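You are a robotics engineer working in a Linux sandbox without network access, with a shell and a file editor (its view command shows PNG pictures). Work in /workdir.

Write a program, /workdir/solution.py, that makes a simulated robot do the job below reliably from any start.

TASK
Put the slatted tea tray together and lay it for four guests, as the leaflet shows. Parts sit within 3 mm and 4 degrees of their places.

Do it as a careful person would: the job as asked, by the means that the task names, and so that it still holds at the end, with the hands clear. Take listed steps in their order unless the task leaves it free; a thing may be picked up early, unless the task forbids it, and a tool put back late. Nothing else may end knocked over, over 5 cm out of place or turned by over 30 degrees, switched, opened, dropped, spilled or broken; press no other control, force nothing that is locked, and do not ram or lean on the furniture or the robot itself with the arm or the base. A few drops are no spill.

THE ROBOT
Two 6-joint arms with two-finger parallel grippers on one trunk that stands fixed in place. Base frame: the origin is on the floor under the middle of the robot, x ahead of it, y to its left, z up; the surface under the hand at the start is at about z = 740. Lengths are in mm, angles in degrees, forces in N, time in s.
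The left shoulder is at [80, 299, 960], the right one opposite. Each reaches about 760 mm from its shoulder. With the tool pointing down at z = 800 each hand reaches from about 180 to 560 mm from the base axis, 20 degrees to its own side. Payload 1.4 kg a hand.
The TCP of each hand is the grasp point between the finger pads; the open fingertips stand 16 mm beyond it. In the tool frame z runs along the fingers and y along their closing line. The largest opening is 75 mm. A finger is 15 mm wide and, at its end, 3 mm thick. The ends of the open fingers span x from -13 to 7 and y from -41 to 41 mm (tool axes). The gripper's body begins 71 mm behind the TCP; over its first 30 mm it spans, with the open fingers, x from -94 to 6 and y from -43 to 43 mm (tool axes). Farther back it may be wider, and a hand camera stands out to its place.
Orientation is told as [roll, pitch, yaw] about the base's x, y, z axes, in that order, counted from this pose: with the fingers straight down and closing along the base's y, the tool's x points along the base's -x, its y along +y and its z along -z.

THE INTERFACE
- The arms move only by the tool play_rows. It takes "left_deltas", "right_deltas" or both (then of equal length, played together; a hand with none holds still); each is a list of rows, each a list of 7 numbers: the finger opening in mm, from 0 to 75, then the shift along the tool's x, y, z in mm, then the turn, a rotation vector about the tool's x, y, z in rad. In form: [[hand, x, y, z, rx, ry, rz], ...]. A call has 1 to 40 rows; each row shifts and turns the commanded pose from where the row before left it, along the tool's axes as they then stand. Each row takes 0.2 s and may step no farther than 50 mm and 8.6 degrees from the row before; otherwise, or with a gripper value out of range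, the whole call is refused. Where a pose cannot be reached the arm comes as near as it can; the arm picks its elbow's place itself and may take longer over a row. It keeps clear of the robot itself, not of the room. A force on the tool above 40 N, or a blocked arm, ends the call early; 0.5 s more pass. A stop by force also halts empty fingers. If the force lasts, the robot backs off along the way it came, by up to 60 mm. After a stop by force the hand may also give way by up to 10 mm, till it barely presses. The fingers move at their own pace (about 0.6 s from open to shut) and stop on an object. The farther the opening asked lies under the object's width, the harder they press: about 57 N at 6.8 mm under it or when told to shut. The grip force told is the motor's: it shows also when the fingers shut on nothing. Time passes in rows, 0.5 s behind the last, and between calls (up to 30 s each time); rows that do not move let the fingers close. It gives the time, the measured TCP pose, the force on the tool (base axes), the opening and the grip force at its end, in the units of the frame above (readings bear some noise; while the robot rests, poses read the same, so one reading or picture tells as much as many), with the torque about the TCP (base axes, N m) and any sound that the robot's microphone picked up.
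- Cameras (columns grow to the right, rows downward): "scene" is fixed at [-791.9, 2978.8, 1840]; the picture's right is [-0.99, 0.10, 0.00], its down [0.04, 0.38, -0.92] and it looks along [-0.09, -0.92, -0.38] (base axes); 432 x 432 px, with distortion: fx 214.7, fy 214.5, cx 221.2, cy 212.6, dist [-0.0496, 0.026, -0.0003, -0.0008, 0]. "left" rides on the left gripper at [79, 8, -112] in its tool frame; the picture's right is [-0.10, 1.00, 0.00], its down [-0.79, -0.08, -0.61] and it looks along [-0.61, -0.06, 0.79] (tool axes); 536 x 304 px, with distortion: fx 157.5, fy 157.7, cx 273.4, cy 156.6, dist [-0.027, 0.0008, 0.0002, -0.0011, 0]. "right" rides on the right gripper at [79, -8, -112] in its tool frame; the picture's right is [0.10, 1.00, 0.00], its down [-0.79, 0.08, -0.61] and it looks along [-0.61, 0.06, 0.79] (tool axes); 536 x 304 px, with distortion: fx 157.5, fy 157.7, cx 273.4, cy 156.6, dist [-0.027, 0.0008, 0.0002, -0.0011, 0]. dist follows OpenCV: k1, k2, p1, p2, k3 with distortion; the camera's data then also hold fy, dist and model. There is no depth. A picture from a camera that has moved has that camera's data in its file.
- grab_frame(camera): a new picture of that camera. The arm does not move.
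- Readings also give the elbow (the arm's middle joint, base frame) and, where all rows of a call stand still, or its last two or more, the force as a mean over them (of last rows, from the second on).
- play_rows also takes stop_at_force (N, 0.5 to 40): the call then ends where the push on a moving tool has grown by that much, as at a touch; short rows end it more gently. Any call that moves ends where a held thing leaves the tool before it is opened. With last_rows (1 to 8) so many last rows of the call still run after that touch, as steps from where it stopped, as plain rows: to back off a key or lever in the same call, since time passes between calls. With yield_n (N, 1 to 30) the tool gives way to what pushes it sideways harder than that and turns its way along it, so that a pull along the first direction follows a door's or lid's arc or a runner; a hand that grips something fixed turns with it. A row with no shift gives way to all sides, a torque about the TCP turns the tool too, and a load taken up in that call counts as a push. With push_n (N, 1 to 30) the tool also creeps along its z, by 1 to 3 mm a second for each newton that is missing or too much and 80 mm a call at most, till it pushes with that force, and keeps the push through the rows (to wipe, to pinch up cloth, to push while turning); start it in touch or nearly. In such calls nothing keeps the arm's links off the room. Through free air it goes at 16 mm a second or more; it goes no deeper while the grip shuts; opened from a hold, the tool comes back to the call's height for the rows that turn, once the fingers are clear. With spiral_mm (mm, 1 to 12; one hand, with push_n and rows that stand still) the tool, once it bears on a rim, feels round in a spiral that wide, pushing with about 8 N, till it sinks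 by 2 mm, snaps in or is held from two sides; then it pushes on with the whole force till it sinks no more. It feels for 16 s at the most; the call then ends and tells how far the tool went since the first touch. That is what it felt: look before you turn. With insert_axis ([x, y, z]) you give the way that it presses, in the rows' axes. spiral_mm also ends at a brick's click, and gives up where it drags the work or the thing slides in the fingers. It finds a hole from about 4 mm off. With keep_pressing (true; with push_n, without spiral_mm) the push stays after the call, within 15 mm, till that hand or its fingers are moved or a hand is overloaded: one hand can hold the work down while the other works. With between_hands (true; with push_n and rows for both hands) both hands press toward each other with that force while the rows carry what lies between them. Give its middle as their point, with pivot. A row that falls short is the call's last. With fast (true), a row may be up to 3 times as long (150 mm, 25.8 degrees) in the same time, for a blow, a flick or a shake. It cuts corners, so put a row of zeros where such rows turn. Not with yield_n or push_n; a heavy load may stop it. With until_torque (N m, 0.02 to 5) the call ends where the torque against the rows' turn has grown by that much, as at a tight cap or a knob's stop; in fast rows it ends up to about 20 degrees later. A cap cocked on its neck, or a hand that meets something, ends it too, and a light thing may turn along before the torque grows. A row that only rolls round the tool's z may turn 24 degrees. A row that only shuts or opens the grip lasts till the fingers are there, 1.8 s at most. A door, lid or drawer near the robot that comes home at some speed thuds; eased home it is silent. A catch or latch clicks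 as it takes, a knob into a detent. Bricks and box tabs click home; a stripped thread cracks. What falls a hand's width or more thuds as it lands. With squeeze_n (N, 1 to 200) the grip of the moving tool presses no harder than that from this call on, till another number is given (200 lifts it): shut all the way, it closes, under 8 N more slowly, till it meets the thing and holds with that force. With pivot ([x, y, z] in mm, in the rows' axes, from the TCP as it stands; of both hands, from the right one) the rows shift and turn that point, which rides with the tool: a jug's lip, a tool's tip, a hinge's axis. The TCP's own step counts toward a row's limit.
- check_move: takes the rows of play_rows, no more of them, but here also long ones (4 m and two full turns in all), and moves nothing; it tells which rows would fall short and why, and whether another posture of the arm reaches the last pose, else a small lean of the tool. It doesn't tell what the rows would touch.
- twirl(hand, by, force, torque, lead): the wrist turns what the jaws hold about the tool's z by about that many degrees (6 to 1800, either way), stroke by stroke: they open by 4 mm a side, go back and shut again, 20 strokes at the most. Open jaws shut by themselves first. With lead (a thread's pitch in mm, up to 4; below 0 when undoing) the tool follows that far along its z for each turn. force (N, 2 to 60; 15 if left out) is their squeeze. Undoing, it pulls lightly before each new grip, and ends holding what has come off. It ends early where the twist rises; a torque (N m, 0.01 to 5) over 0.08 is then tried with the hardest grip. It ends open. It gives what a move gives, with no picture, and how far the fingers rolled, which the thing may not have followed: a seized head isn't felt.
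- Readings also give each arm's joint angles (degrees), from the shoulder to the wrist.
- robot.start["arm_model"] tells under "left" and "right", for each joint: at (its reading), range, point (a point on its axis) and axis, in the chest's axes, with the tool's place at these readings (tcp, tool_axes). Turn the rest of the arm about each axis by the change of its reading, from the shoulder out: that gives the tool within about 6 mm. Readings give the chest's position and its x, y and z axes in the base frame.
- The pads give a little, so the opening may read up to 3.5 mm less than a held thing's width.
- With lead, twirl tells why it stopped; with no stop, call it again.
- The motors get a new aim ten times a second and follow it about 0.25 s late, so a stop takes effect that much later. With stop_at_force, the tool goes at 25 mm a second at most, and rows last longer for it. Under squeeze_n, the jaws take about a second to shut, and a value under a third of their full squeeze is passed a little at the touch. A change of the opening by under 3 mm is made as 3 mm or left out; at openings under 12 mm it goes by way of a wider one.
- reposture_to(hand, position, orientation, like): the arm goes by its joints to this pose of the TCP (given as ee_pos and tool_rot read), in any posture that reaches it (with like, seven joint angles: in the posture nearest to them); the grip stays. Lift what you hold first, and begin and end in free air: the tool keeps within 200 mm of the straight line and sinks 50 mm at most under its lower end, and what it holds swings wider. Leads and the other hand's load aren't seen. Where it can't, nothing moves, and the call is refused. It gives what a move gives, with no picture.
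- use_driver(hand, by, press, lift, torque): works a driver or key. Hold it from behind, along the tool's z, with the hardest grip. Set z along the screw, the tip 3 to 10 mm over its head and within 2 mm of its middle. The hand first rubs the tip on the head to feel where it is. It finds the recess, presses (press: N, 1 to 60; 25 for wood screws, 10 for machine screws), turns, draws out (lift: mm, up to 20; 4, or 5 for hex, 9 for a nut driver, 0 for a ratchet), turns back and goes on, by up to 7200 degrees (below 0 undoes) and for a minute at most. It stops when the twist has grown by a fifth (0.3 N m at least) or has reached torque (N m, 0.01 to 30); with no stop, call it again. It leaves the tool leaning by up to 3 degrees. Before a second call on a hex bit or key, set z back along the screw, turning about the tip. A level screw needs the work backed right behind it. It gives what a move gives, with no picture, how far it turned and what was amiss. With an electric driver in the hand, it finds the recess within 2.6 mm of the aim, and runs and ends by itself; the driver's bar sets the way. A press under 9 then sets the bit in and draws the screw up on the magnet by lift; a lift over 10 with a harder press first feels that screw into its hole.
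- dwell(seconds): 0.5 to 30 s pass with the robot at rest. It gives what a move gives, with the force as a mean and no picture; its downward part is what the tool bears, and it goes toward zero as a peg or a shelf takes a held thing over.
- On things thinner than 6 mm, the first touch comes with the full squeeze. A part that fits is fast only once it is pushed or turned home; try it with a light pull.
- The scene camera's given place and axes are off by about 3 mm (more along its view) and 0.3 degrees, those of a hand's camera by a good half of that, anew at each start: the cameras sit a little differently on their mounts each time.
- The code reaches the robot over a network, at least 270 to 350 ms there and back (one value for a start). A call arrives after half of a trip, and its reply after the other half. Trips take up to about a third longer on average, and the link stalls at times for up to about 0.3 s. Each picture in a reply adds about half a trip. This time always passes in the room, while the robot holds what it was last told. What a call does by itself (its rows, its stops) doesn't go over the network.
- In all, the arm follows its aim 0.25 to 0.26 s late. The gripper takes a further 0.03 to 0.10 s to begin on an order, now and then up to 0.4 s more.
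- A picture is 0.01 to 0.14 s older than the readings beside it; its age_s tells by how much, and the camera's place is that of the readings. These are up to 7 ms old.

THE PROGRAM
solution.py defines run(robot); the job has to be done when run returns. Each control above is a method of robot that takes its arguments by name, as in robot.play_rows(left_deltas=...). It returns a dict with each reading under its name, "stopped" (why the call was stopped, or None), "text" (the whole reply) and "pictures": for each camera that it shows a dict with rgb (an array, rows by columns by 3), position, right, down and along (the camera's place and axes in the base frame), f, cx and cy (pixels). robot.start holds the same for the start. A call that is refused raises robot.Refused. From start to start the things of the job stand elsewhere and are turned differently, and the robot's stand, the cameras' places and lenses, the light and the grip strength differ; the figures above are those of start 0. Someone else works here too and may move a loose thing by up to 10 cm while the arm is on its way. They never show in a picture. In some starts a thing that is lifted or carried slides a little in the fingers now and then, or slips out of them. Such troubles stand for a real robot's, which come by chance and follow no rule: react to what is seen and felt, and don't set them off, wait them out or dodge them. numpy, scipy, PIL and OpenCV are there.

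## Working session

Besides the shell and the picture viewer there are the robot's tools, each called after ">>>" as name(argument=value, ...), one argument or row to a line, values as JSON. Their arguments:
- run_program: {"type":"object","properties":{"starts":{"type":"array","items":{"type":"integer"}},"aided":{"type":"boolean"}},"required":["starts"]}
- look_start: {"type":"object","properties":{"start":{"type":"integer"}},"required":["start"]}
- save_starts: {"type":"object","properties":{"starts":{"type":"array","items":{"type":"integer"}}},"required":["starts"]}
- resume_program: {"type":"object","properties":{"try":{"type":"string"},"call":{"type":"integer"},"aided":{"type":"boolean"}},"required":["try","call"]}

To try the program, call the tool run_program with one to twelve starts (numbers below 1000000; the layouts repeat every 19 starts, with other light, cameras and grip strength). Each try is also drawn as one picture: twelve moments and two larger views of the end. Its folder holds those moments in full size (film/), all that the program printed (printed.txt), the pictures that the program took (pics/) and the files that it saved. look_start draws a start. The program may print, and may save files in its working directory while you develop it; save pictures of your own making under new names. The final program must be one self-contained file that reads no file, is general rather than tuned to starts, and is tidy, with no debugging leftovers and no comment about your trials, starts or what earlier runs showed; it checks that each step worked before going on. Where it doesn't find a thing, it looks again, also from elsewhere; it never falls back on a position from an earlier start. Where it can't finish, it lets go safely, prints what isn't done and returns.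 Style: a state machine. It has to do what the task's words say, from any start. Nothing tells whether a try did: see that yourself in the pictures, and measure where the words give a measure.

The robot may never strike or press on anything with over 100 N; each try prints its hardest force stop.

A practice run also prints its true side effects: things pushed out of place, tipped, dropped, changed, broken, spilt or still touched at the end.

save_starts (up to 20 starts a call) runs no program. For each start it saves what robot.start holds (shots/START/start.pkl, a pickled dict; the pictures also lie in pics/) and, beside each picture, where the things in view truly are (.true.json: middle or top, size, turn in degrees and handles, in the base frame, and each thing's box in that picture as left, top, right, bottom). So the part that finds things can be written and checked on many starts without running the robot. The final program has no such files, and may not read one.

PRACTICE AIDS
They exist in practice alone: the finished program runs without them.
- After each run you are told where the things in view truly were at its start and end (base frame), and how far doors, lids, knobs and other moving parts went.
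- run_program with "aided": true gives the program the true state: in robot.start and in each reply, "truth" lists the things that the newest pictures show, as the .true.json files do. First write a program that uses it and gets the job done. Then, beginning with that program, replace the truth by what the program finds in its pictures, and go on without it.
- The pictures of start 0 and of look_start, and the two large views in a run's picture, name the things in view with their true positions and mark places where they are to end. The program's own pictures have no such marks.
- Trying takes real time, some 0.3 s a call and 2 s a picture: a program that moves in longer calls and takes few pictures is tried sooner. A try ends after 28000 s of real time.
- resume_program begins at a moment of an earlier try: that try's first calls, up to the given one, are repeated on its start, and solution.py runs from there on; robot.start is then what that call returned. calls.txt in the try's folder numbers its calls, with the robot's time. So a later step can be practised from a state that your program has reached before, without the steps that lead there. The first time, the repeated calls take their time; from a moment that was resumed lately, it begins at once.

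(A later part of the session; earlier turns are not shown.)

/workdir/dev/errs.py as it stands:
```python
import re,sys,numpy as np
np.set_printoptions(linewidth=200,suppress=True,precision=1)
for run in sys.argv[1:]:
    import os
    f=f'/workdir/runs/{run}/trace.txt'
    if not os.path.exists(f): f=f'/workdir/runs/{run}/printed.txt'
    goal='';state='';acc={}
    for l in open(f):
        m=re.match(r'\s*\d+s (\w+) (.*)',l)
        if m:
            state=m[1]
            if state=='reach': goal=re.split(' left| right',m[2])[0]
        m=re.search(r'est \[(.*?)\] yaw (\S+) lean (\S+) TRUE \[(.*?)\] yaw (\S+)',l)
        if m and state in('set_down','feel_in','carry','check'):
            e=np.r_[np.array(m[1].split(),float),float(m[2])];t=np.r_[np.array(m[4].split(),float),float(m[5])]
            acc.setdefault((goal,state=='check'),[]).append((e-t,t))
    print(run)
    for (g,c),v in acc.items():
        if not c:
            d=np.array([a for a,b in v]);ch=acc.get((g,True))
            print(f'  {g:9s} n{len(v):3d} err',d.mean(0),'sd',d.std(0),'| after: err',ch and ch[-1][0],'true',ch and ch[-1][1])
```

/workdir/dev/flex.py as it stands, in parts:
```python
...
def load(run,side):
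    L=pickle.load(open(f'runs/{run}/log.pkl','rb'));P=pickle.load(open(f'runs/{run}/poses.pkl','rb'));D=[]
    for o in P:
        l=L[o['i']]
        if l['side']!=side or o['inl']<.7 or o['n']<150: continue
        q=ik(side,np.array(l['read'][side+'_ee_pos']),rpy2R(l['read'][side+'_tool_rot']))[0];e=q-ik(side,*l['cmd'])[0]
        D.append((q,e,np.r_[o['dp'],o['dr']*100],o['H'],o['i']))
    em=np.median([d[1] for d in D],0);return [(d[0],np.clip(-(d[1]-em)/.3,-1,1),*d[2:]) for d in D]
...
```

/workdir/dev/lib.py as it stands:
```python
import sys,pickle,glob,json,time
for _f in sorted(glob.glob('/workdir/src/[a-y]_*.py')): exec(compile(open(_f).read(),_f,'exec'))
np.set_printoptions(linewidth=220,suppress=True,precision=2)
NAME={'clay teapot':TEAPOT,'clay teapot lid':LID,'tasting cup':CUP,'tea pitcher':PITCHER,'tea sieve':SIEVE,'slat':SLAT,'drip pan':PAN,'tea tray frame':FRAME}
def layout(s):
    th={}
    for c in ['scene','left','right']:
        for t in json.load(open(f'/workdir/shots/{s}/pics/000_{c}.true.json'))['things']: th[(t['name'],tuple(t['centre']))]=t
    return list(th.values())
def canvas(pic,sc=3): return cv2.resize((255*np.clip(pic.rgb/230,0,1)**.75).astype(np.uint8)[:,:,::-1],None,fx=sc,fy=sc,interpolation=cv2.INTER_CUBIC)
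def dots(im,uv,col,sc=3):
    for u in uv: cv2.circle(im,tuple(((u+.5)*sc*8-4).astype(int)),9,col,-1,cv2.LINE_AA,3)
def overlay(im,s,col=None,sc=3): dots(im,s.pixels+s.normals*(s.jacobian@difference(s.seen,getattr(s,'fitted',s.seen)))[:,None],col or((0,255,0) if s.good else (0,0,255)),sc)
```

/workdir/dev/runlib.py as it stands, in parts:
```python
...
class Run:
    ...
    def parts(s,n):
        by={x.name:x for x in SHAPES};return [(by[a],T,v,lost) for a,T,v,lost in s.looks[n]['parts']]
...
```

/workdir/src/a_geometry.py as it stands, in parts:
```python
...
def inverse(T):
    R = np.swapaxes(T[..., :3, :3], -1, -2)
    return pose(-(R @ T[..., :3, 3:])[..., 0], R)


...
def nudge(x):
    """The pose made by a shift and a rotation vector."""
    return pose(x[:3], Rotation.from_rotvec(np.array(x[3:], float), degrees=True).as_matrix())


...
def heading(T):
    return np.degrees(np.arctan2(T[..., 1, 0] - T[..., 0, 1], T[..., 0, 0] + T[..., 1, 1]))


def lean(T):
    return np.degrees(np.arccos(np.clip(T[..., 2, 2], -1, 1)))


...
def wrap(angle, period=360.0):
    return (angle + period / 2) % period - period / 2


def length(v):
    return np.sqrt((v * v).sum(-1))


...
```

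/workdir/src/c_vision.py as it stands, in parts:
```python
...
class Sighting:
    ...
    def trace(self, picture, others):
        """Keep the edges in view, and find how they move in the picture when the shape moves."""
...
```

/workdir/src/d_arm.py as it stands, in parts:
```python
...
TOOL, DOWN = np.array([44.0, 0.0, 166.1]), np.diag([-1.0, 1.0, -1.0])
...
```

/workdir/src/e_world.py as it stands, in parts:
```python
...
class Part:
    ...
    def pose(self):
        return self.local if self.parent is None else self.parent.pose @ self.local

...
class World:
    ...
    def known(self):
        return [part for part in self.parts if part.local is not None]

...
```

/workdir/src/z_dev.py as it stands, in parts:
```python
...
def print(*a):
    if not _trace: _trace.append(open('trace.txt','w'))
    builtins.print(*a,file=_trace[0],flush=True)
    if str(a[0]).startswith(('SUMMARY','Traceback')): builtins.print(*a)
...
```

```bash
cd /workdir; python3 dev/errs.py 013_start5 013_start0 013_start8 013_start16 | grep -v slat; cat > dev/st.py <<'E'
import sys,re
# compact state listing: st.py RUN [from_time] [to_time]
f=f'/workdir/runs/{sys.argv[1]}/trace.txt';a=float(sys.argv[2]) if len(sys.argv)>2 else 0;b=float(sys.argv[3]) if len(sys.argv)>3 else 1e9
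t=0;n=0;line='';looks=0
def flush():
    global line
    if line: print(line)
    line=''
for l in open(f):
    l=l.rstrip();m=re.match(r'\s*(\d+)s (\w+) ?(.*)',l)
    if m: t=int(m[1])
    k=re.match(r'\s*(\d+) [lr] see',l)
    if k: n=int(k[1])
    if not a<=t<=b: continue
    if m:
        if m[2]=='reach': flush();line=f'{t}s #{n} '+re.sub(r'\s+',' ',m[3])+' |'
        else: line+=f' {m[2]}'
    elif k: line+='.' if 'P' in l.split('see')[1][:8] else '-'
    else: line+=' !'+l.strip()[:110]+'!'
flush()
E
python3 dev/st.py 013_start0 500; echo; python3 dev/st.py 013_start16 500
```

```text
013_start5
  drip pan  n  4 err [0.5 0.1 0.1 0.1] sd [0.5 0.5 0.4 0.1] | after: err [-0.7  0.5  0.3 -0.1] true [-1.   0.  -0.3  0. ]
  pitcher   n  3 err [ 0.   0.9  0.1 -1.7] sd [0.2 0.4 0.1 0.4] | after: err [ 0.2 -0.6  0.  -1.2] true [0. 0. 0. 2.]
  teapot    n 19 err [ 0.   1.1 -0.  -3.1] sd [2.  0.9 0.4 2.2] | after: err [-2.   0.3  0.5 -0.7] true [ 2.  -1.  -0.5  1. ]
  sieve     n  6 err [1.1 0.8 1.2 0. ] sd [0.2 0.3 0.4 0. ] | after: err [ 0.8  0.1  1.  -0. ] true [-1.  0. -1.  0.]
  lid       n  3 err [ 2.1 -2.7 -2.4  0. ] sd [0.2 0.2 0.5 0. ] | after: err [ 0.8 -1.3  0.   0. ] true [-1.  1.  0. -0.]
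  cup 1     n 17 err [-1.1 -0.   0.6  0. ] sd [0.2 0.3 0.4 0. ] | after: err [-1.1 -0.5  0.   0. ] true [ 2. -1.  0. -0.]
  cup 2     n  6 err [-0.9  0.1 -0.2  0. ] sd [0.4 0.1 0.4 0. ] | after: err [-1.2  0.   0.   0. ] true [ 1. -1.  0. -0.]
  cup 3     n  4 err [-1.1 -0.4  0.4  0. ] sd [0.7 0.3 0.4 0. ] | after: err [-0.7 -0.1  0.   0. ] true [ 1.  0.  0. -0.]
  cup 4     n  4 err [-1.7 -0.9 -0.3  0. ] sd [0.1 0.3 0.5 0. ] | after: err [-1.  -0.6  0.   0. ] true [ 2.  1.  0. -0.]
013_start0
  drip pan  n  3 err [-0.2  0.3  0.4  0. ] sd [0.3 0.4 0.1 0. ] | after: err [-0.4  0.1  0.3 -0.1] true [-1.   0.  -0.3  0. ]
  pitcher   n 19 err [0.3 0.4 0.2 0. ] sd [0.3 0.4 0.3 0.2] | after: err [-0.3  0.7  0.1  0. ] true [-1.  0.  0.  0.]
  teapot    n 11 err [-0.  -0.5  0.1 -1.4] sd [0.2 0.5 0.3 0.7] | after: err [-0.8 -0.5  0.5 -1.2] true [ 0.   0.  -0.5  2. ]
  sieve     n  5 err [0.7 0.6 0.  0. ] sd [0.2 0.6 0.2 0. ] | after: err [ 0.4  0.8  1.  -0. ] true [ 0.  0. -1.  0.]
  lid       n  7 err [-4.6 -0.5 -3.9  0. ] sd [6.1 0.7 1.7 0. ] | after: err [-0.4 -0.4 -0.   0. ] true [-2.  -0.9  0.  -0. ]
  cup 1     n  9 err [ 0.8 -0.4  0.3  0. ] sd [0.3 0.3 0.4 0. ] | after: err [ 0.8 -0.6  0.   0. ] true [ 0.  0.  0. -0.]
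  cup 2     n  8 err [ 0.9 -0.8  0.9  0. ] sd [0.4 1.  0.4 0. ] | after: err [ 0.7 -0.5  0.1  0. ] true [ 0. -1.  0. -0.]
  cup 3     n 14 err [ 0.2 -0.5 -0.5  0. ] sd [0.3 0.2 0.5 0. ] | after: err [ 1.  -0.4  0.  -0. ] true [-1.  0.  0.  0.]
  cup 4     n  3 err [ 0.5 -0.7  0.2  0. ] sd [0.3 0.2 0.4 0. ] | after: err [0.  0.1 0.1 0. ] true [-1.  0.  0. -0.]
013_start8
  drip pan  n  7 err [-1.5  0.5 -0.1  0.1] sd [0.2 0.4 0.2 0.2] | after: err [-1.5  0.7  0.3 -0. ] true [ 2.   0.  -0.3  0. ]
  pitcher   n  7 err [-0.2  1.  -0.  -0.5] sd [0.3 0.4 0.2 0.4] | after: err [-0.3  0.9  0.   0.4] true [ 1. -1.  0.  0.]
  teapot    n  4 err [-0.3 -0.4 -0.5  0. ] sd [0.3 0.5 0.3 0.2] | after: err [ 0.4 -0.4  0.5 -0.5] true [ 0.   1.  -0.5  0. ]
  sieve     n  8 err [-0.1  0.1  0.1  0. ] sd [0.3 0.3 0.3 0. ] | after: err [ 0.2 -0.4  1.  -0. ] true [ 1.  0. -1.  0.]
  lid       n  6 err [ 2.1 -2.1 -1.7  0. ] sd [0.3 0.5 0.9 0. ] | after: err [ 1.6 -0.4  0.   0. ] true [-1.  1.  0. -0.]
  cup 1     n  8 err [ 1.7 -0.9  1.9  0. ] sd [0.2 0.3 0.3 0. ] | after: err [ 1.1 -0.8  0.1 -0. ] true [-1.  1.  0.  0.]
  cup 2     n  3 err [ 1.3 -0.   1.3  0. ] sd [0.2 0.2 0.2 0. ] | after: err [0.4 0.1 0.1 0. ] true [-1.  0.  0. -0.]
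  cup 3     n  3 err [ 0.6 -0.5  0.7  0. ] sd [0.2 0.1 0.3 0. ] | after: err [ 0.5 -0.1  0.1  0. ] true [ 0.  1.  0. -0.]
  cup 4     n  8 err [ -0.8 -15.7  -2.    0. ] sd [1.5 3.1 2.4 0. ] | after: err [ -1.8 -17.   -0.    0. ] true [ 1.7 17.9  0.   0. ]
013_start16
  drip pan  n  8 err [-1.   0.8  0.6 -0. ] sd [0.5 0.2 0.3 0.1] | after: err [-1.   0.8  0.3 -0.2] true [ 1.  -1.  -0.3  0. ]
  pitcher   n  4 err [ 0.8  0.4 -0.4 -0.5] sd [0.1 0.2 0.2 0.2] | after: err [-0.4  0.6  0.1  0.1] true [-1. -1.  0.  0.]
  teapot    n 10 err [-0.5  0.1 -0.9 -0.1] sd [0.3 0.3 0.5 0.2] | after: err [ 0.2  0.3  0.5 -0.2] true [ 0.  -1.  -0.5  0. ]
  sieve     n  4 err [1.1 0.2 0.1 0. ] sd [0.3 0.  0.3 0. ] | after: err [ 0.8  0.3  1.  -0. ] true [-1.  0. -1.  0.]
  lid       n  3 err [ 0.6 -0.1 -5.8  0. ] sd [0.1 0.1 0.1 0. ] | after: err [0.5 0.1 0.  0. ] true [ 0.  0.  0. -0.]
 check..
526s #366 slat 6 left fam 0 at [483.1 135.8 740. ] tilt 0 to slat 6 [408.1 249.7] |. grasp.. carry.. set_down....... feel_in......... feel_in.... check..
619s #433 pitcher right fam 0 at [ 452.1 -102.3 740.3] tilt 0 to table [395. -15.] |. grasp...... carry.. set_down.. check..
669s #467 pitcher left fam 0 at [393.3 -16.2 740. ] tilt 0 to pitcher [443.8 291.3] |. grasp... carry.. set_down.................. check..
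761s #531 teapot left fam 0 at [425.4 735.4 740.4] tilt 30 to teapot [443.5 411. ] |. grasp........ carry.. set_down.......... check..
842s #591 sieve left fam 0 at [ 362.3 -109.5 740.5] tilt 0 to sieve [443.7 289.3] |. grasp.. carry.. set_down.... check..
887s #618 lid left fam 0 at [350.4 766. 739.9] tilt 10 to lid [443.6 411.8] |. grasp.... carry.. set_down-- check-- search--------------- search--------------- search-------.-
1082s #727 cup 1 left fam 0 at [576.7 239.2 740.1] tilt 0 to cup 1 [361.4 443.8] |. grasp..... carry.. set_down........ check..
1149s #772 cup 2 left fam 0 at [541.8 395.8 740. ] tilt 10 to cup 2 [361.4 381.6] |. grasp..... carry.. set_down... check..
1196s #805 cup 2 left fam 0 at [363.1 383. 788.6] tilt 0 to cup 2 [361.4 381.5] |. grasp.. carry.. set_down.. check..
1228s #826 cup 3 left fam 0 at [583.6 539.2 739.8] tilt 30 to cup 3 [361.1 319.5] |. grasp..... carry-. set_down............. check..
1305s #883 cup 4 left fam 0 at [634.3 23.6 739.9] tilt 38 to table [485. 105.] |. grasp...... carry.. set_down.. check..
1351s #916 cup 4 left fam 0 at [487.5 105. 740.1] tilt 0 to cup 4 [360.8 257.8] |. grasp.. carry.. set_down.. check.. inspect.. search.
1398s #943 lid left fam 0 at [447.2 399.3 842.6] tilt 0 to lid [444.4 411.2] |. grasp.- !grasp: the lid is not where it was! recover- search.
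1419s #954 lid left fam 0 at [447.5 399.3 842.6] tilt 0 to lid [444.4 411.1] |. grasp.. carry.. set_down.- check.- search--.
1464s #981 lid left fam 0 at [443.1 413.4 837.7] tilt 0 to lid [444.6 411.1] |. grasp- !grasp: the lid is not where it was! recover. inspect.- search. inspect.- search. inspect.- search give_up finish !Not done: lid! !SUMMARY troubles 2 [('lid', 2), ('cup 2', 2)] undone ['lid']!

 check..
506s #356 pitcher left fam 0 at [ 293.8 -147.4 740.1] tilt 0 to pitcher [348.4 285.8] |. grasp...... carry.. set_down... check..
561s #392 teapot left fam 0 at [363.7 844.9 740.1] tilt 45 to table [305. 705.] |. grasp...... carry.. set_down... check..
613s #428 teapot left fam 0 at [304.8 707.7 740.1] tilt 0 to teapot [350.2 405.3] |. grasp...... carry.. set_down..... check..
669s #470 teapot left fam 0 at [350. 407.6 787.8] tilt 0 to teapot [349.8 405.4] |. grasp.. carry.. set_down.. check..
703s #491 sieve left fam 0 at [ 389.1 -100.8 740.3] tilt 0 to sieve [348. 283.5] |. grasp..... carry.. set_down... check..
753s #524 lid left fam 0 at [190.4 765.1 740. ] tilt 0 to lid [349.4 405.5] |. grasp..... carry.- set_down-- check-- search--. !no way to take a lid to its place! search------------ !no way to take a lid to its place! search------------ !no way to take a lid to its place! search------------ !no way to take a lid to its place! search------------ !no way to take a lid to its place! search give_up !Traceback (most recent call last):! !File "solution.py", line 1787, in run! !try: job.run()! !~~~~~~~^^! !File "solution.py", line 1440, in run! !state = state()! !File "solution.py", line 1784, in wrapped! !return f()! !File "solution.py", line 1641, in give_up! !hand.shift(raised(hand.pose, -gap - 1), 25, learn=False)! !^^^^^^^^^^! !AttributeError: 'NoneType' object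 has no attribute 'shift'! !! !SUMMARY troubles 0 [('teapot', 2), ('cup 1', 0), ('cup 2', 0), ('cup 3', 0), ('cup 4', 0)] undone ['lid', 'cup!
```

```bash
cd /workdir; python3 dev/st.py 013_start8 400 | cut -c1-330
```

```text
 check..
406s #287 slat 6 left fam 0 at [547.7 84.6 739.7] tilt 0 to slat 6 [331.3 239. ] |. grasp...... carry. put_aside carry.. set_down... check..
458s #324 slat 6 left fam 0 at [483.2 76.4 740. ] tilt 0 to slat 6 [331.9 238.8] |. grasp.. carry.. set_down....... check..
504s #360 pitcher left fam 0 at [669.8 43.7 739.7] tilt 50 to table [485. 135.] |- search.
512s #364 pitcher left fam 0 at [614.3 76.8 740. ] tilt 45 to table [485. 135.] |. grasp....- !grasp: the pitcher is not where it was! recover.
535s #381 pitcher left fam 0 at [615.2 76.8 740. ] tilt 45 to table [485. 135.] |. grasp...- !grasp: the pitcher is not where it was! recover.
554s #395 pitcher left fam 0 at [615.6 76.5 739.9] tilt 45 to table [485. 135.] |. grasp.....- !grasp: the pitcher is not where it was! recover.
579s #415 pitcher left fam 0 at [619. 75.1 740. ] tilt 38 to table [485. 105.] |. grasp...- !grasp: the pitcher is not where it was! recover.
598s #429 pitcher left fam 0 at [618.3 75.5 739.9] tilt 45 to table [485. 135.] |. grasp.- !grasp: the pitcher is not where it was! recover.
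610s #437 pitcher left fam 0 at [618.1 75.6 739.9] tilt 45 to table [485. 135.] |. grasp...- !grasp: the pitcher is not where it was! recover.
628s #451 pitcher left fam 0 at [617.8 75.7 739.9] tilt 45 to table [485. 135.] |. grasp.- !grasp: the pitcher is not where it was! recover.
640s #459 pitcher left fam 0 at [617.8 75.7 739.9] tilt 45 to table [485. 135.] |. grasp.- !grasp: the pitcher is not where it was! recover.
653s #467 pitcher left fam 0 at [617.7 75.8 739.9] tilt 45 to table [485. 135.] |. grasp..- !grasp: the pitcher is not where it was! recover.
668s #478 pitcher left fam 0 at [617.6 75.9 739.9] tilt 45 to table [485. 135.] |. grasp......- !grasp: the pitcher is not where it was! recover.
697s #501 pitcher left fam 0 at [617.6 75.9 739.9] tilt 45 to table [485. 135.] |. grasp....- !grasp: the pitcher is not where it was! recover.
719s #518 pitcher left fam 0 at [617.6 75.9 739.9] tilt 45 to table [485. 135.] |. grasp..- !grasp: the pitcher is not where it was! recover.
734s #529 pitcher left fam 0 at [617.6 75.9 739.9] tilt 45 to table [485. 135.] |. grasp....- !grasp: the pitcher is not where it was! recover.
755s #546 pitcher left fam 0 at [617.6 76. 739.9] tilt 45 to table [485. 135.] |. grasp....- !grasp: the pitcher is not where it was! recover.
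777s #563 pitcher left fam 0 at [617.7 76. 739.9] tilt 45 to table [485. 135.] |. grasp.. carry-- set_down--- check..
812s #587 pitcher left fam 0 at [485.1 137.9 740. ] tilt 0 to pitcher [369.1 277.3] |. grasp.... carry.. set_down...... check..
870s #626 teapot left fam 0 at [370.9 752.7 740.2] tilt 20 to teapot [375. 396.8] |. grasp........ carry.. set_down... check..
928s #668 sieve left fam 0 at [400.2 -92.7 740.5] tilt 0 to sieve [369.9 277.6] |. grasp...... carry. !TEXT 690 ['stopped in row 4 (left hand): the held thing left the tool; the commanded pose is now the measured ! !carry: the left arm was stopped: stopped in row 4 (left hand): the held thing left the tool; the commanded pos! re
966s #694 sieve left fam 0 at [428.6 -66.9 740. ] tilt 0 to sieve [369.7 278.3] |. grasp.... carry.. set_down....... check..
1022s #736 lid left fam 0 at [277.6 770. 740. ] tilt 0 to lid [376.1 398. ] |. grasp... carry.. set_down-.-.- check.- search--.
1084s #775 cup 1 left fam 0 at [501.6 393.2 740. ] tilt 0 to cup 1 [294.6 434.9] |. grasp.. carry.. set_down....... check..
1136s #811 cup 2 left fam 0 at [489.3 218.4 740.1] tilt 0 to cup 2 [291.5 373. ] |. grasp.. carry.. set_down.. check..
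1170s #832 cup 3 left fam 0 at [541.1 294.2 739.9] tilt 0 to cup 3 [288.3 311.1] |. grasp..... carry.. set_down.. check..
1214s #862 cup 4 left fam 0 at [567.3 498. 739.9] tilt 10 to cup 4 [285.3 249.1] |. grasp....- !grasp: the cup is not where it was! recover.
1238s #879 cup 4 left fam 0 at [570.8 499.1 740. ] tilt 10 to cup 4 [286.2 249.7] |. grasp........ carry.. set_down....... check.. inspect.. search...------.----- search.......-------- search...-..--------- search...------.----- search.......-------- search give_up finish !Not done: pitcher, teapot, sieve, lid, cup 1, cup 2, cup
```

View /workdir/runs/013_start8/film.png

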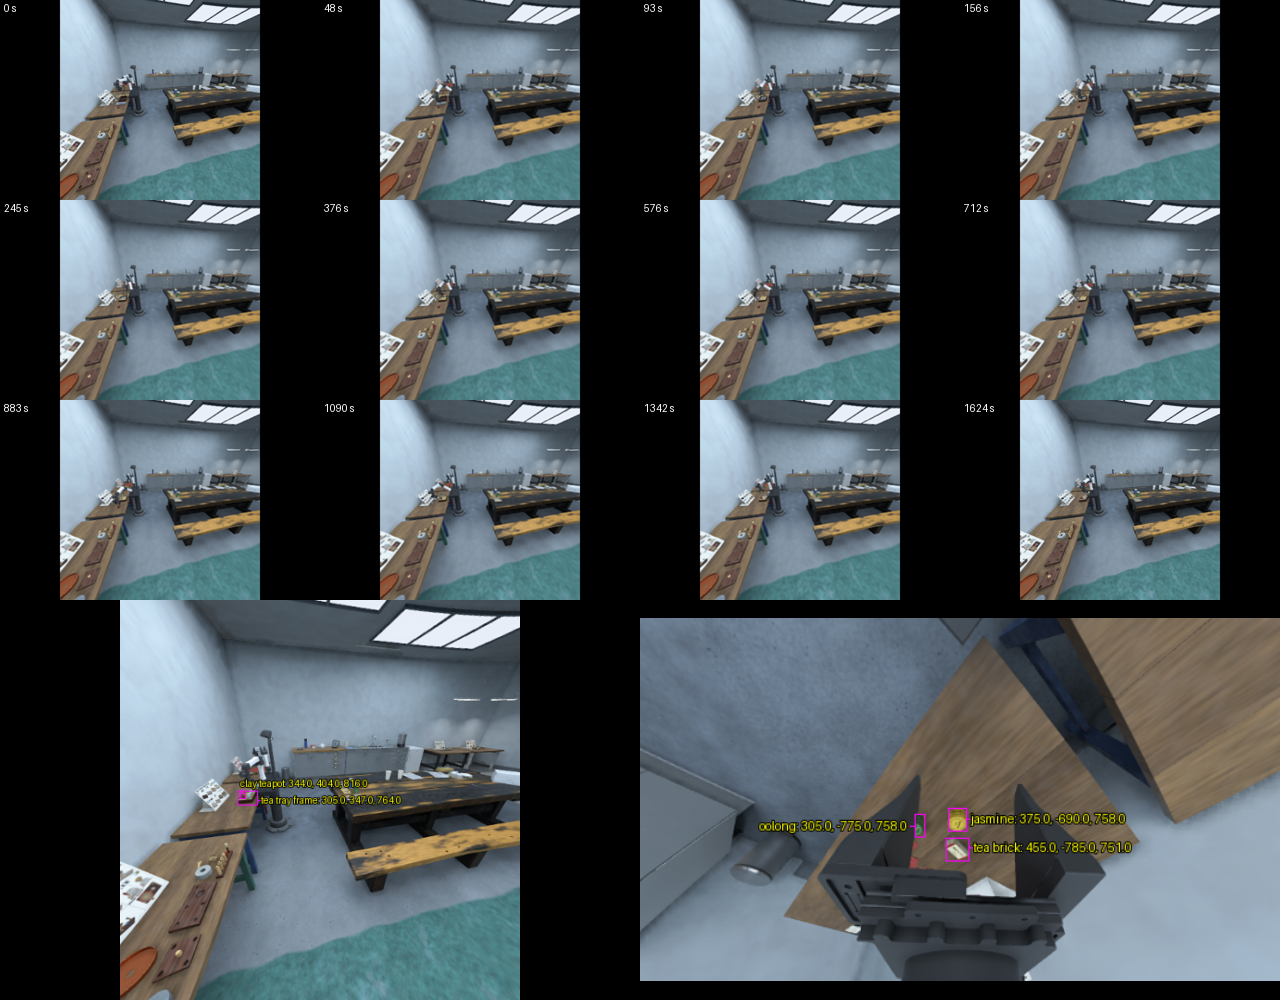

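```bash
cd /workdir; awk '/1238s reach/{f=1} f' runs/013_start8/trace.txt | head -34 | cut -c1-200
```

```text
  1238s reach cup 4 left fam 0 at [570.8 499.1 740. ] tilt 10 to cup 4 [286.2 249.7]
    881 l see 11F P1.00 ['lid']  grasp [-13.7  17.1  57.3  -0.4   0.1   0. ] T[545.0, 522.0, 756.0] 87.0 0
  1247s grasp 
    883 l see 12F P1.00 ['lid']  grasp [-2.8  2.3 26.3  0.8 -0.2  0. ] T[545.0, 522.0, 756.0] 87.0 0
    886 l see 13F P0.84 ['lid']  grasp [-3.9 -0.3 28.6  2.2 -0.6  0.2]
    889 l see 11F P1.00 ['lid']  grasp [-1.   6.6 20.1  0.3  0.  -0. ]
    892 l see  7F P0.55 ['teapot', 'lid', 'cup']  grasp [-0.7 12.9  2.  -3.  -0.2 -0.2]
    894 l see 11F P1.00 ['lid']  grasp [ 2.3  2.7  0.1  0.6  0.1 -0.4]
    897 l see 11F P0.94 ['lid']  grasp [ 1.5  6.1 -2.7  0.4 -0.   0.3]
    900 l see  9F P1.00 ['lid', 'cup']  grasp [ 2.   8.6 -3.5 -0.4  0.2 -0.1]
    903 l see  9F P0.98 ['lid', 'cup']  grasp [ 1.6  8.5 -3.3 -0.3  0.  -0. ]
  1282s carry width 46.2
    906 l see 12F P1.00 ['lid']  inhand [-2.3 -0.3  4.5  0.4 -2.  -0. ]
    908 l see  4  P1.00 ['slat', 'sieve', 'lid']  est [-13.4   8.5  25.9] yaw 0.0 lean 4.2 TRUE [-16.3  16.   22. ] yaw -0.0 tilt 6 inhand [-2.4 -0.3  4.6 -0.5 -3.7 -0.4]
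  1288s set_down 
    910 l see  5  P1.00 ['slat', 'sieve', 'lid']  est [1.8 7.5 9.9] yaw -0.0 lean 0.8 TRUE [ 2.3 25.  14. ] yaw -0.0 tilt 2 inhand [-2.5 -0.3  4.7 -0.7 -4.1 -0.4]
    913 l see  4  P1.00 ['slat', 'sieve', 'lid']  est [3.1 6.1 9.7] yaw 0.0 lean 0.5 TRUE [ 4.4 23.1 13. ] yaw -0.0 tilt 2 inhand [-2.5 -0.3  4.8 -0.9 -4.1 -0.4]
    916 l see  6  P1.00 ['slat', 'lid']  est [3.  3.4 8.8] yaw 0.0 lean 0.6 TRUE [ 3.5 20.  12. ] yaw 0.0 tilt 2 inhand [-2.5 -0.2  4.9 -1.1 -4.1 -0.4]
    919 l see  6  P1.00 ['slat', 'pitcher', 'lid']  est [1.1 2.  8.7] yaw -0.0 lean 0.2 TRUE [ 2.6 19.  12. ] yaw 0.0 tilt 1 inhand [-2.5 -0.2  4.9 -1.2 -4.2 -0.4]
    922 l see  5  P1.00 ['slat', 'pitcher', 'lid']  est [2.  2.4 8.7] yaw -0.0 lean 0.4 TRUE [ 3.6 19.  11. ] yaw -0.0 tilt 2 inhand [-2.5 -0.2  4.9 -1.2 -4.1 -0.5]
    925 l see  5  P1.00 ['slat', 'pitcher', 'lid']  est [-0.8 -0.6  6.2] yaw 0.0 lean 0.1 TRUE [ 0.8 15.9  8. ] yaw 0.0 tilt 2 inhand [-2.5 -0.2  4.9 -1.3 -4.1 -0.5]
    927 l see  5  P1.00 ['slat', 'pitcher', 'lid']  est [-0.2  1.1 -1.8] yaw 0.0 lean 0.1 TRUE [ 1.7 17.9  0. ] yaw 0.0 tilt 1 inhand [-2.6 -0.2  5.  -1.3 -4.2 -0.5]
  1316s check width 56.1
    931 l see  6  P1.00 ['pitcher', 'lid']  est [-0.2  1.2 -0. ] yaw 0.0 lean 0.0 TRUE [ 1.7 17.9  0. ] yaw 0.0 tilt 0 T[271.0, 254.0, 804.0] 76.0 0
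    933 l see  6  P1.00 ['pitcher', 'lid', 'cup']  est [-0.1  0.9 -0. ] yaw 0.0 lean 0.0 TRUE [ 1.7 17.9  0. ] yaw 0.0 tilt 0 T[271.0, 254.0, 804.0] 76.0 0
  1319s inspect 
    935 l see  9  P0.96 ['frame', 'slat', 'teapot', 'pitcher', 'lid']  est [-0.2  0.9 -0. ] yaw -0.0 lean 0.0 TRUE [ 1.7 17.9  0. ] yaw 0.0 tilt 0
    937 l see 12F P1.00 ['teapot', 'pitcher', 'lid']  est [-0.1  1.1 -0. ] yaw -0.0 lean 0.0 TRUE [ 1.7 17.9  0. ] yaw 0.0 tilt 0
  1331s search 
    939 l see 12F P1.00 ['teapot', 'pitcher', 'lid']  est [ 1.4 16.9 -0.7] yaw -0.0 lean 1.9 TRUE [ 1.7 17.9  0. ] yaw 0.0 tilt 0 T[271.0, 254.0, 804.0] 76.0 0
    941 l see 11F P1.00 ['teapot', 'pitcher', 'lid']  est [ 0.9 16.9 -0.3] yaw 0.0 lean 1.4 TRUE [ 1.7 17.9  0. ] yaw 0.0 tilt 0 T[271.0, 254.0, 804.0] 76.0 0
    943 l see  9F P1.00 ['teapot', 'pitcher', 'lid']  est [ 0.9 17.3 -0. ] yaw -0.0 lean 1.1 TRUE [ 1.7 17.9  0. ] yaw 0.0 tilt 0 T[271.0, 254.0, 804.0] 76.0 0
    945 l see  0  -- ['teapot', 'pitcher', 'lid']  est [ 0.9 17.3 -0. ] yaw -0.0 lean 1.1
    947 l see  0  -- ['teapot', 'pitcher', 'lid']  est [ 0.9 17.3 -0. ] yaw -0.0 lean 1.1
```

```bash
cd /workdir; python3 dev/runlib.py 013_start8 s 864 881 889 900; python3 - <<'E'
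import sys;sys.path.insert(0,'dev')
from runlib import *
R=Run('013_start8')
for n in range(861,910):
    c=R.calls[n-1][2]
    if n in R.looks:
        l=R.looks[n];T=l['cam']@inverse(l['mount']);fr=[t for t in l['truth'] or [] if 'frame' in t['name']]
        print(n,T[:3,3],'cam',l['cam'][:3,3],c['left_force'],c['left_joint angles'],c['left_elbow'],fr and (fr[0]['centre'],fr[0]['yaw']))
E
```

```text
Traceback (most recent call last):
  File "<stdin>", line 8, in <module>
KeyError: 'left_force'
```

View /workdir/v/a.png

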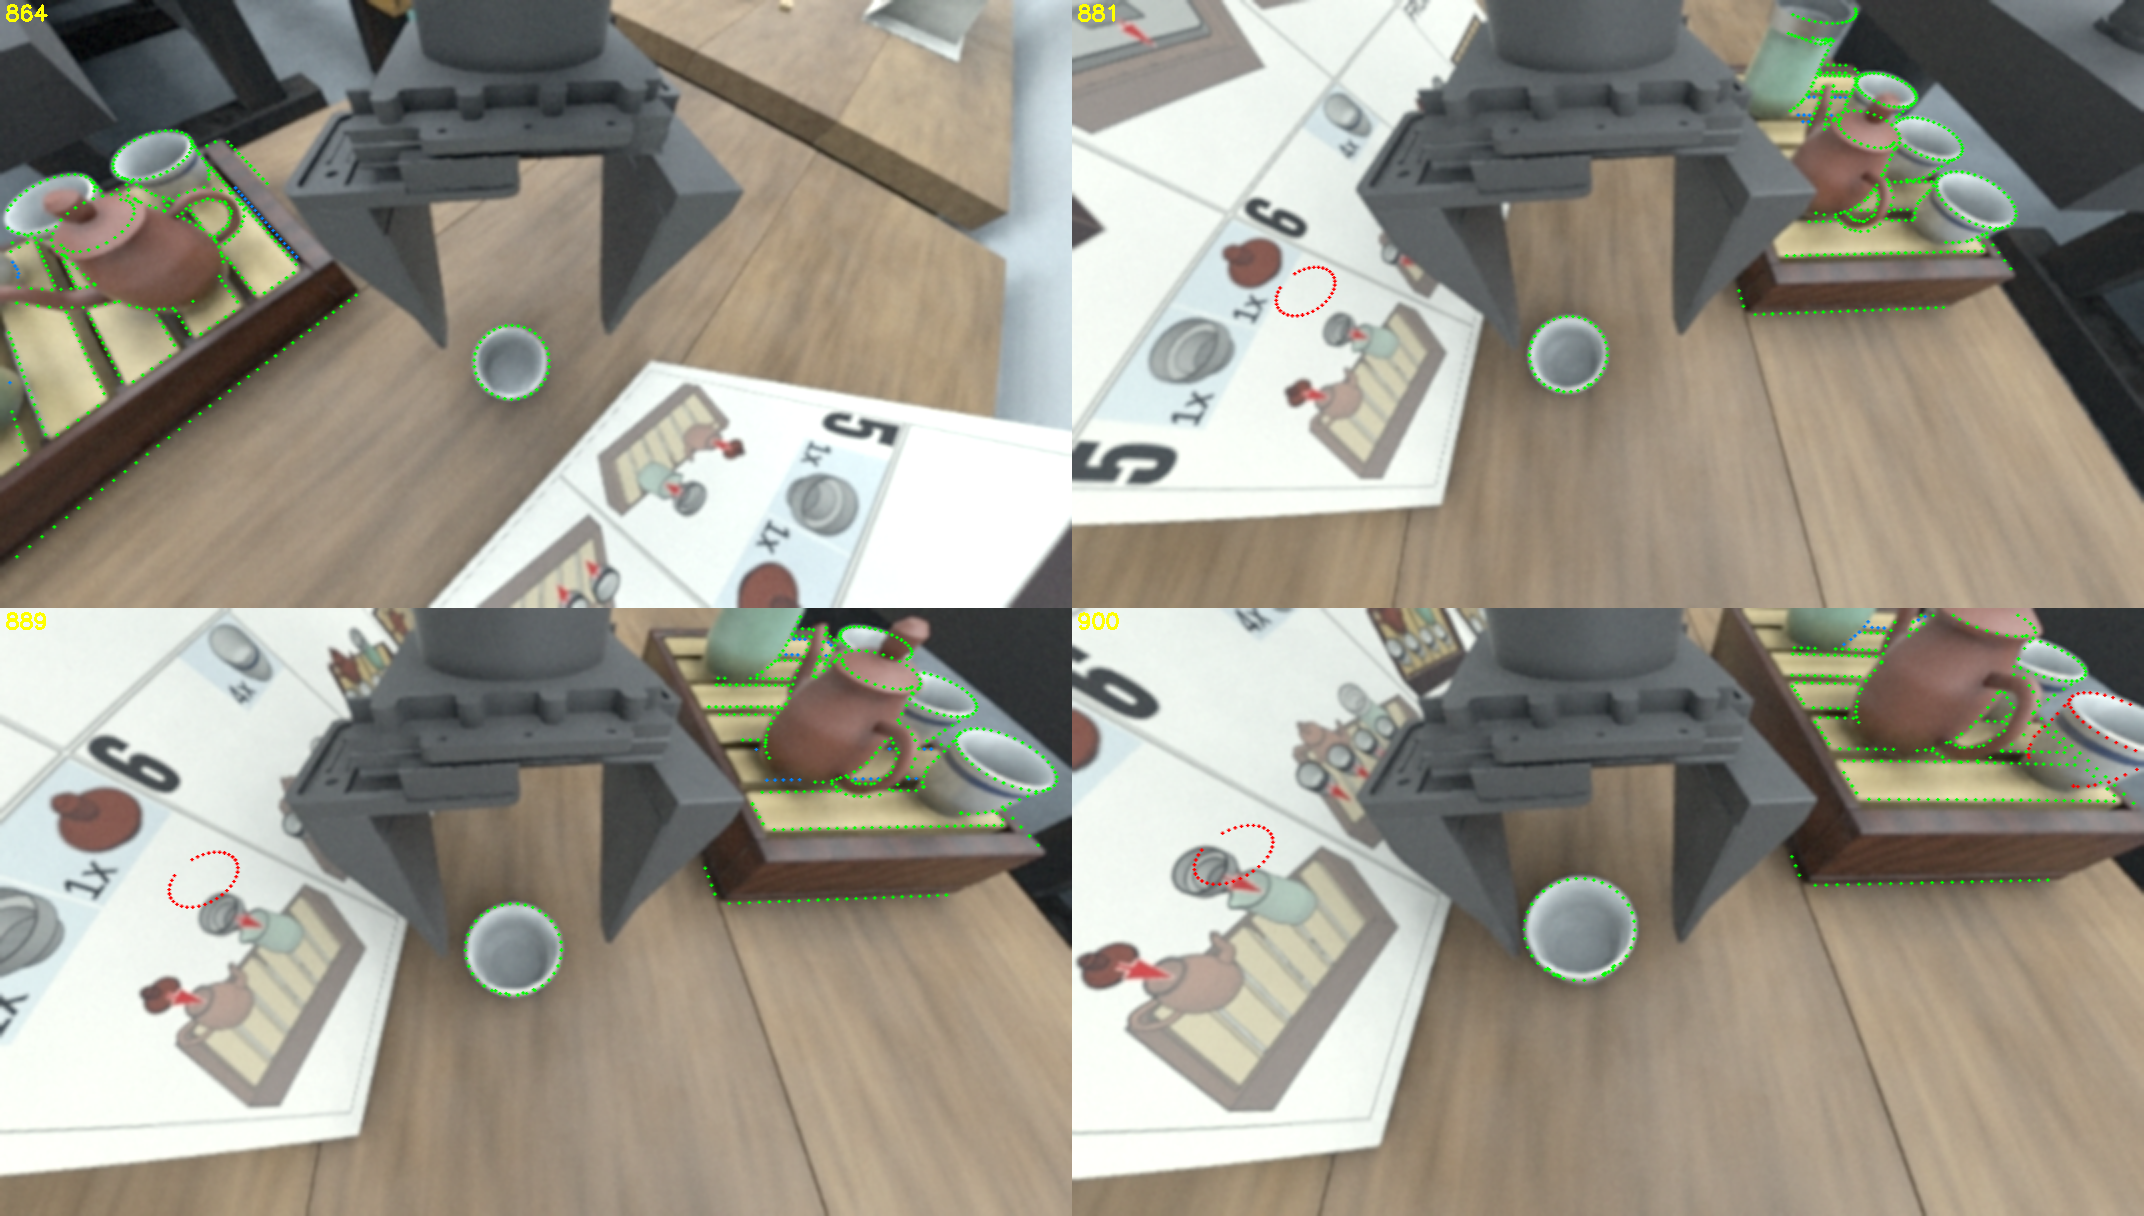

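```bash
cd /workdir; cat dev/mapv.py; python3 - <<'E'
import sys;sys.path.insert(0,'dev')
from runlib import *
R=Run('013_start8');last=None
for n,l in R.looks.items():
    fr=[t for t in l['truth'] or [] if 'frame' in t['name']]
    if fr and (fr[0]['centre'],fr[0]['yaw'])!=last: last=(fr[0]['centre'],fr[0]['yaw']);print(n,l['state'],last)
for n in range(861,910):
    c=R.calls[n-1][2]
    if n in R.looks:
        c=R.calls[n-2][2];l=R.looks[n];T=l['cam']@inverse(l['mount'])
        print(n,T[:3,3].round(),'cam',l['cam'][:3,3].round(),c['left_force'],c['left_joint angles'])
print({t['name'] for l in R.looks.values() for t in l['truth'] or []})
E
```

```text
from runlib import *
from plan import Fake
def mapview(name,upto=10):
    R=Run(name);st=pickle.load(open(f'shots/{int(name.split("start")[1])%19}/start.pkl','rb'));W=World([Hand(Fake(st),k) for k in('left','right')])
    W.bare,W.white=R.L['bare'],R.L['white'];P=R.parts(sorted(R.looks)[upto]);W.frame.local=P[0][1]
    im=np.zeros(W.bare.shape+(3,),np.uint8);im[W.bare>W.white]=(60,90,120);im[W.white>W.bare]=(200,200,200);im[W.leaflet()>0,2]=255
    im=cv2.resize(im,None,fx=5,fy=5,interpolation=cv2.INTER_NEAREST);px=lambda p:((p[...,:2]-MAP_CORNER)/2)[...,::-1].astype(np.int32)
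    d={}
    for l in R.L['looks'][:upto+4]:
        for t in l['truth'] or []: d[t['name'],tuple(t['centre'])]=t
    for t in d.values():
        a,b=np.array(t['size'][:2])/2;cv2.polylines(im,[px(apply(flat(*t['centre'],t['yaw']),np.array([(a,b,0),(a,-b,0),(-a,-b,0),(-a,b,0)])))],True,(0,255,0))
    return np.ascontiguousarray(im[::-1,::-1])
if __name__=='__main__': sheet([mapview(a) for a in sys.argv[1:]],1)
7 survey ([320.0, 350.0, 764.0], -90.0)
908 carry ([305.0, 347.0, 764.0], -93.0)
862 [296. 312. 898.] cam [ 294.  235. 1014.] [-0.2, -0.9, -2.4] [-17.5, -4.7, 0.0, 129.0, 58.9, 86.4, 83.4]
864 [570. 502. 845.] cam [600. 453. 971.] [-1.4, -1.3, 2.2] [-32.0, 67.2, 0.0, 34.9, 78.5, 78.3, 106.7]
866 [559. 494. 791.] cam [596. 451. 917.] [-3.3, -1.8, 0.7] [-31.8, 70.5, 0.0, 39.8, 72.5, 78.0, 106.9]
869 [567. 499. 792.] cam [601. 453. 918.] [-3.9, -2.7, 0.8] [-31.8, 73.1, 0.0, 34.2, 73.8, 78.4, 106.7]
872 [566. 497. 793.] cam [602. 451. 919.] [0.8, 2.2, -1.2] [-31.4, 75.6, 0.0, 28.5, 77.2, 78.9, 106.6]
875 [565. 497. 793.] cam [600. 450. 918.] [0.8, 0.6, -1.6] [-31.8, 76.7, 0.0, 26.0, 78.0, 79.0, 106.9]
877 [569. 501. 763.] cam [605. 456. 889.] [3.4, 1.9, -1.7] [-31.9, 83.7, 0.0, 18.3, 80.0, 78.8, 107.0]
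879 [557. 494. 835.] cam [594. 447. 961.] [3.8, 3.2, -0.8] [-31.9, 74.7, 0.0, 19.9, 86.9, 78.8, 107.1]
881 [554. 502. 835.] cam [564. 560. 961.] [5.8, 3.1, 0.1] [-18.3, 65.8, 0.0, 38.3, 77.3, 97.6, -104.9]
883 [569. 497. 803.] cam [576. 554. 929.] [-0.4, -0.4, 1.6] [-17.3, 73.5, 0.0, 30.8, 76.2, 97.7, -104.0]
886 [571. 497. 805.] cam [575. 553. 932.] [3.8, 0.8, -0.2] [-17.6, 78.5, 0.0, 20.3, 80.4, 97.6, -104.0]
889 [565. 496. 796.] cam [574. 554. 922.] [-6.7, -1.9, 1.2] [-17.6, 80.1, 0.0, 19.0, 82.2, 97.5, -104.0]
892 [560. 499. 779.] cam [574. 556. 904.] [4.1, 0.1, -0.8] [-17.7, 82.0, 0.0, 17.8, 83.2, 97.8, -103.9]
894 [569. 497. 776.] cam [577. 554. 902.] [-9.2, -2.2, 1.0] [-17.4, 79.8, 0.0, 24.3, 76.7, 97.2, -104.1]
897 [566. 498. 773.] cam [573. 555. 899.] [4.4, 0.5, -1.7] [-17.8, 82.4, 0.0, 19.5, 78.9, 97.4, -103.6]
900 [563. 498. 772.] cam [573. 555. 898.] [2.7, 1.7, -1.2] [-17.7, 82.9, 0.0, 18.5, 80.4, 97.4, -103.8]
903 [563. 498. 773.] cam [573. 555. 899.] [4.3, 1.4, -0.6] [-17.6, 82.6, 0.0, 19.1, 79.8, 97.6, -103.8]
906 [557. 496. 798.] cam [570. 554. 923.] [3.8, 1.3, -3.4] [-17.5, 80.3, 0.0, 17.6, 85.3, 97.7, -103.7]
908 [297. 259. 845.] cam [322. 313. 971.] [-2.9, 2.5, 1.3] [23.1, 7.1, 0.0, 132.0, 49.8, 97.0, -75.6]
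{'tasting cup', 'drip pan', 'tea pitcher', 'oolong', 'leaflet', 'slat', 'clay teapot', 'clay teapot lid', 'jasmine', 'tea tray frame', 'tea sieve', 'tea brick'}
```

```bash
cd /workdir; python3 - <<'E'
import sys;sys.path.insert(0,'dev')
from runlib import *
R=Run('013_start8')
l=R.looks[906];T=l['cam']@inverse(l['mount'])
for sh,P,v,lost in R.parts(906): print(sh.name,P[:3,3].round(),lost,end='; ')
print()
print([t for l in R.looks.values() for t in l['truth'] or [] if t['name']=='leaflet'][0])
name,k,o=R.calls[906];print(name,len(k['left_deltas']),o['stopped'])
for r in k['left_deltas']:
    T=T@nudge(np.r_[r[1:4],np.degrees(r[4:])]);print(T[:3,3].round(),round(float(heading(T@pose(R=DOWN)))),round(180-float(lean(T))),end=' | ')
E
python3 dev/mapv.py 013_start8
```

```text
frame [339. 341. 740.] False; drip pan [340. 340. 748.] False; slat [342. 400. 776.] False; slat [346. 440. 776.] False; slat [336. 282. 776.] False; slat [338. 322. 776.] False; slat [334. 242. 776.] False; slat [341. 361. 776.] False; teapot [378. 398. 788.] False; pitcher [372. 280. 788.] False; sieve [372. 282. 841.] False; lid [771. 427. 740.] True; cup [300. 437. 789.] False; cup [295. 376. 789.] False; cup [557. 499. 767.] False; cup [292. 312. 789.] False; 
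{'name': 'leaflet', 'centre': [699.0, 385.0, 873.0], 'size': [420.0, 193.0, 265.0], 'yaw': -95.0, 'tilt': 0, 'foot_top_z': [740.0, 1005.0]}
play_rows 26 None
[553. 473. 794.] -90 9 | [552. 453. 801.] -91 9 | [549. 433. 807.] -92 9 | [544. 413. 812.] -93 9 | [537. 394. 818.] -93 9 | [528. 375. 822.] -94 9 | [517. 357. 826.] -95 9 | [504. 341. 830.] -95 9 | [490. 325. 832.] -96 9 | [475. 311. 834.] -97 9 | [458. 298. 836.] -97 9 | [444. 290. 847.] -98 10 | [447. 285. 874.] -98 9 | [439. 281. 893.] -98 9 | [418. 275. 894.] -99 10 | [399. 266. 893.] -99 10 | [379. 260. 892.] -100 10 | [358. 255. 892.] -101 10 | [337. 252. 891.] -101 10 | [316. 250. 891.] -102 10 | [295. 249. 891.] -103 10 | [289. 250. 874.] -103 10 | [286. 251. 849.] -103 11 | [277. 252. 840.] -103 10 | [276. 254. 815.] -103 11 | [276. 254. 815.] -103 11 | 
```

View /workdir/v/a.png

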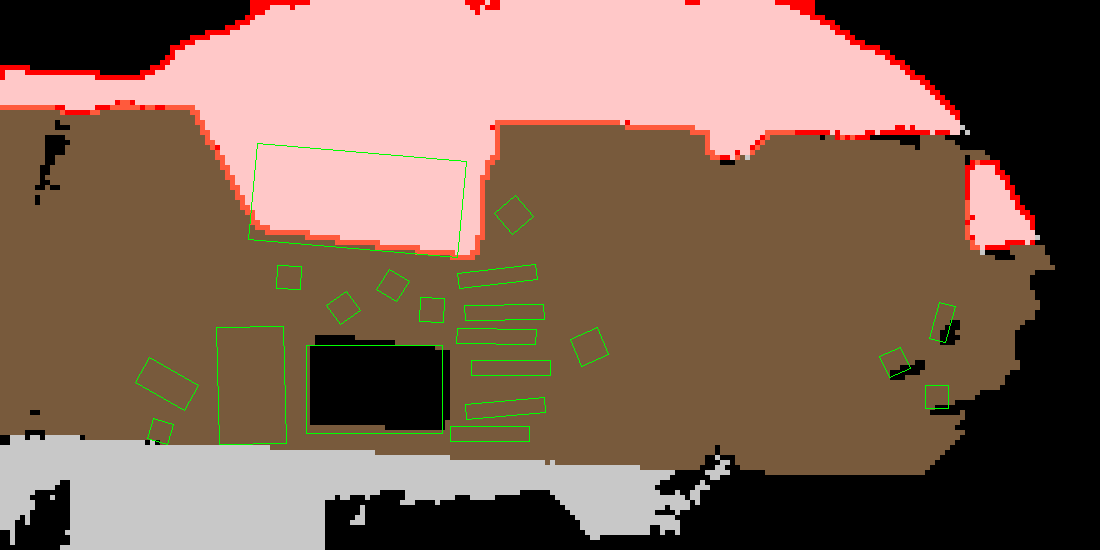

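```bash
cd /workdir; cat > dev/moves.py <<'E'
from runlib import *
# things whose true pose changed between sightings, other than the one being handled
for name in sys.argv[1:]:
    L=pickle.load(open(f'/workdir/runs/{name}/log.pkl','rb'));known=[];print(name)
    for l in L['looks']:
        T=l['cam']@inverse(l['mount'])
        for t in l['truth'] or []:
            c=np.array(t['centre'],float);same=[k for k in known if k['name']==t['name']]
            held=length(c-T[:3,3])<(110 if t['name'] in('slat','drip pan') else 50) and l['state'] in('carry','set_down','feel_in','check') and l.get('part',t['name'] if NAME.get(t['name']) else None) in (t['name'],getattr(NAME.get(t['name']),'name',0))
            if any(length(k['c']-c)<1.8 and abs(wrap(k['yaw']-t['yaw']))<2.5 for k in same): continue
            now=[np.array(u['centre']) for u in l['truth'] if u['name']==t['name']]
            cand=[k for k in same if not any(length(k['c']-u)<1.8 for u in now if u is not c and length(u-c)>0)]
            many=t['name'] in('slat','tasting cup')
            k=min(cand,key=lambda k:length(k['c']-c)-1000*(k['held'] and held),default=None)
            if k is None or many and len(same)<(6 if t['name']=='slat' else 4) and length(k['c']-c)>25 and not held: known.append(dict(name=t['name'],c=c,yaw=t['yaw'],n=l['n'],held=held));continue
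            if not held: print(f"  {k['n']}..{l['n']} {l['state']} {t['name']} {k['c']} {k['yaw']} -> {c} {t['yaw']} tilt {t.get('tilt')}")
            k.update(c=c,yaw=t['yaw'],held=held)
        for k in known:
            if any(t['name']==k['name'] and length(k['c']-t['centre'])<1.8 for t in l['truth'] or []): k['n']=l['n']
E
cd dev; python3 moves.py 013_start8 013_start0 013_start16 013_start5 012_start11 | cut -c1-150
```

```text
013_start8
  223..231 recover slat [427. 107. 746.] -1.0 -> [426. 113. 746.] 17.0 tilt 0
  354..362 reach tea pitcher [670.  72. 773.] -50.0 -> [612. 102. 773.] -50.0 tilt 0
  689..694 recover tea sieve [405. -78. 780.] 113.0 -> [431. -52. 753.] 107.0 tilt 0
  820..822 carry tasting cup [479. 235. 789.] -92.0 -> [274. 444. 804.] 122.0 tilt 0
  889..892 grasp tasting cup [545. 522. 756.] 87.0 -> [540. 521. 756.] 88.0 tilt 0
  906..908 carry drip pan [320. 348. 761.] 90.0 -> [305. 345. 760.] 87.0 tilt 0
  906..908 carry slat [320. 371. 782.] 90.0 -> [306. 367. 782.] 87.0 tilt 0
  906..908 carry slat [319. 410. 782.] 90.0 -> [307. 406. 782.] 87.0 tilt 0
  906..908 carry clay teapot [355. 409. 817.] -90.0 -> [344. 404. 816.] -93.0 tilt 0
  906..908 carry tea pitcher [356. 291. 821.] 90.0 -> [266. 222. 816.] 109.0 tilt 93
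  906..908 carry tea sieve [356. 293. 853.] 36.0 -> [219. 222. 816.] -70.0 tilt 86
  906..908 carry tasting cup [273. 382. 804.] -2.0 -> [260. 324. 804.] 68.0 tilt 0
  906..908 carry tasting cup [274. 444. 804.] 122.0 -> [260. 381. 804.] -5.0 tilt 0
  903..908 carry tea tray frame [320. 350. 764.] -90.0 -> [305. 347. 764.] -93.0 tilt 0
  908..910 set_down tea sieve [219. 222. 816.] -70.0 -> [233. 125. 753.] 118.0 tilt 0
  908..933 check tea pitcher [266. 222. 816.] 109.0 -> [227. -31. 768.] -99.0 tilt 94
  906..935 inspect slat [321. 449. 782.] 90.0 -> [311. 446. 782.] 87.0 tilt 0
  906..935 inspect clay teapot lid [358. 412. 852.] -171.0 -> [346. 406. 851.] -174.0 tilt 0
  906..935 inspect tasting cup [529. 519. 782.] 91.0 -> [264. 443. 804.] 119.0 tilt 0
013_start0
  259..261 carry slat [565.  61. 774.] -4.0 -> [420. 410. 782.] 90.0 tilt 0
  321..323 carry slat [732. 168. 769.] 93.0 -> [419. 290. 782.] -90.0 tilt 0
  787..792 carry tasting cup [554. 397. 756.] 27.0 -> [373. 443. 804.] -155.0 tilt 0
  844..846 carry tasting cup [593. 539. 785.] -178.0 -> [372. 381. 804.] 46.0 tilt 0
  901..918 reach tasting cup [649.  24. 756.] -145.0 -> [373. 320. 804.] 131.0 tilt 0
013_start16
  464..468 check clay teapot [355. 410. 817.] -90.0 -> [355. 412. 816.] -90.0 tilt 0
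  548..552 check clay teapot lid [354. 410. 853.] 7.0 -> [354. 410. 851.] 7.0 tilt 0
013_start5
  78..80 reach slat [344.  53. 746.] 169.0 -> [301. 117. 746.] 165.0 tilt 0
  645..650 carry tasting cup [596. 521. 756.] 88.0 -> [322. 381. 804.] 173.0 tilt 0
012_start11
  500..505 recover tea pitcher [ 399. -682.  800.] 139.0 -> [ 298. -476.  768.] -165.0 tilt 94
```

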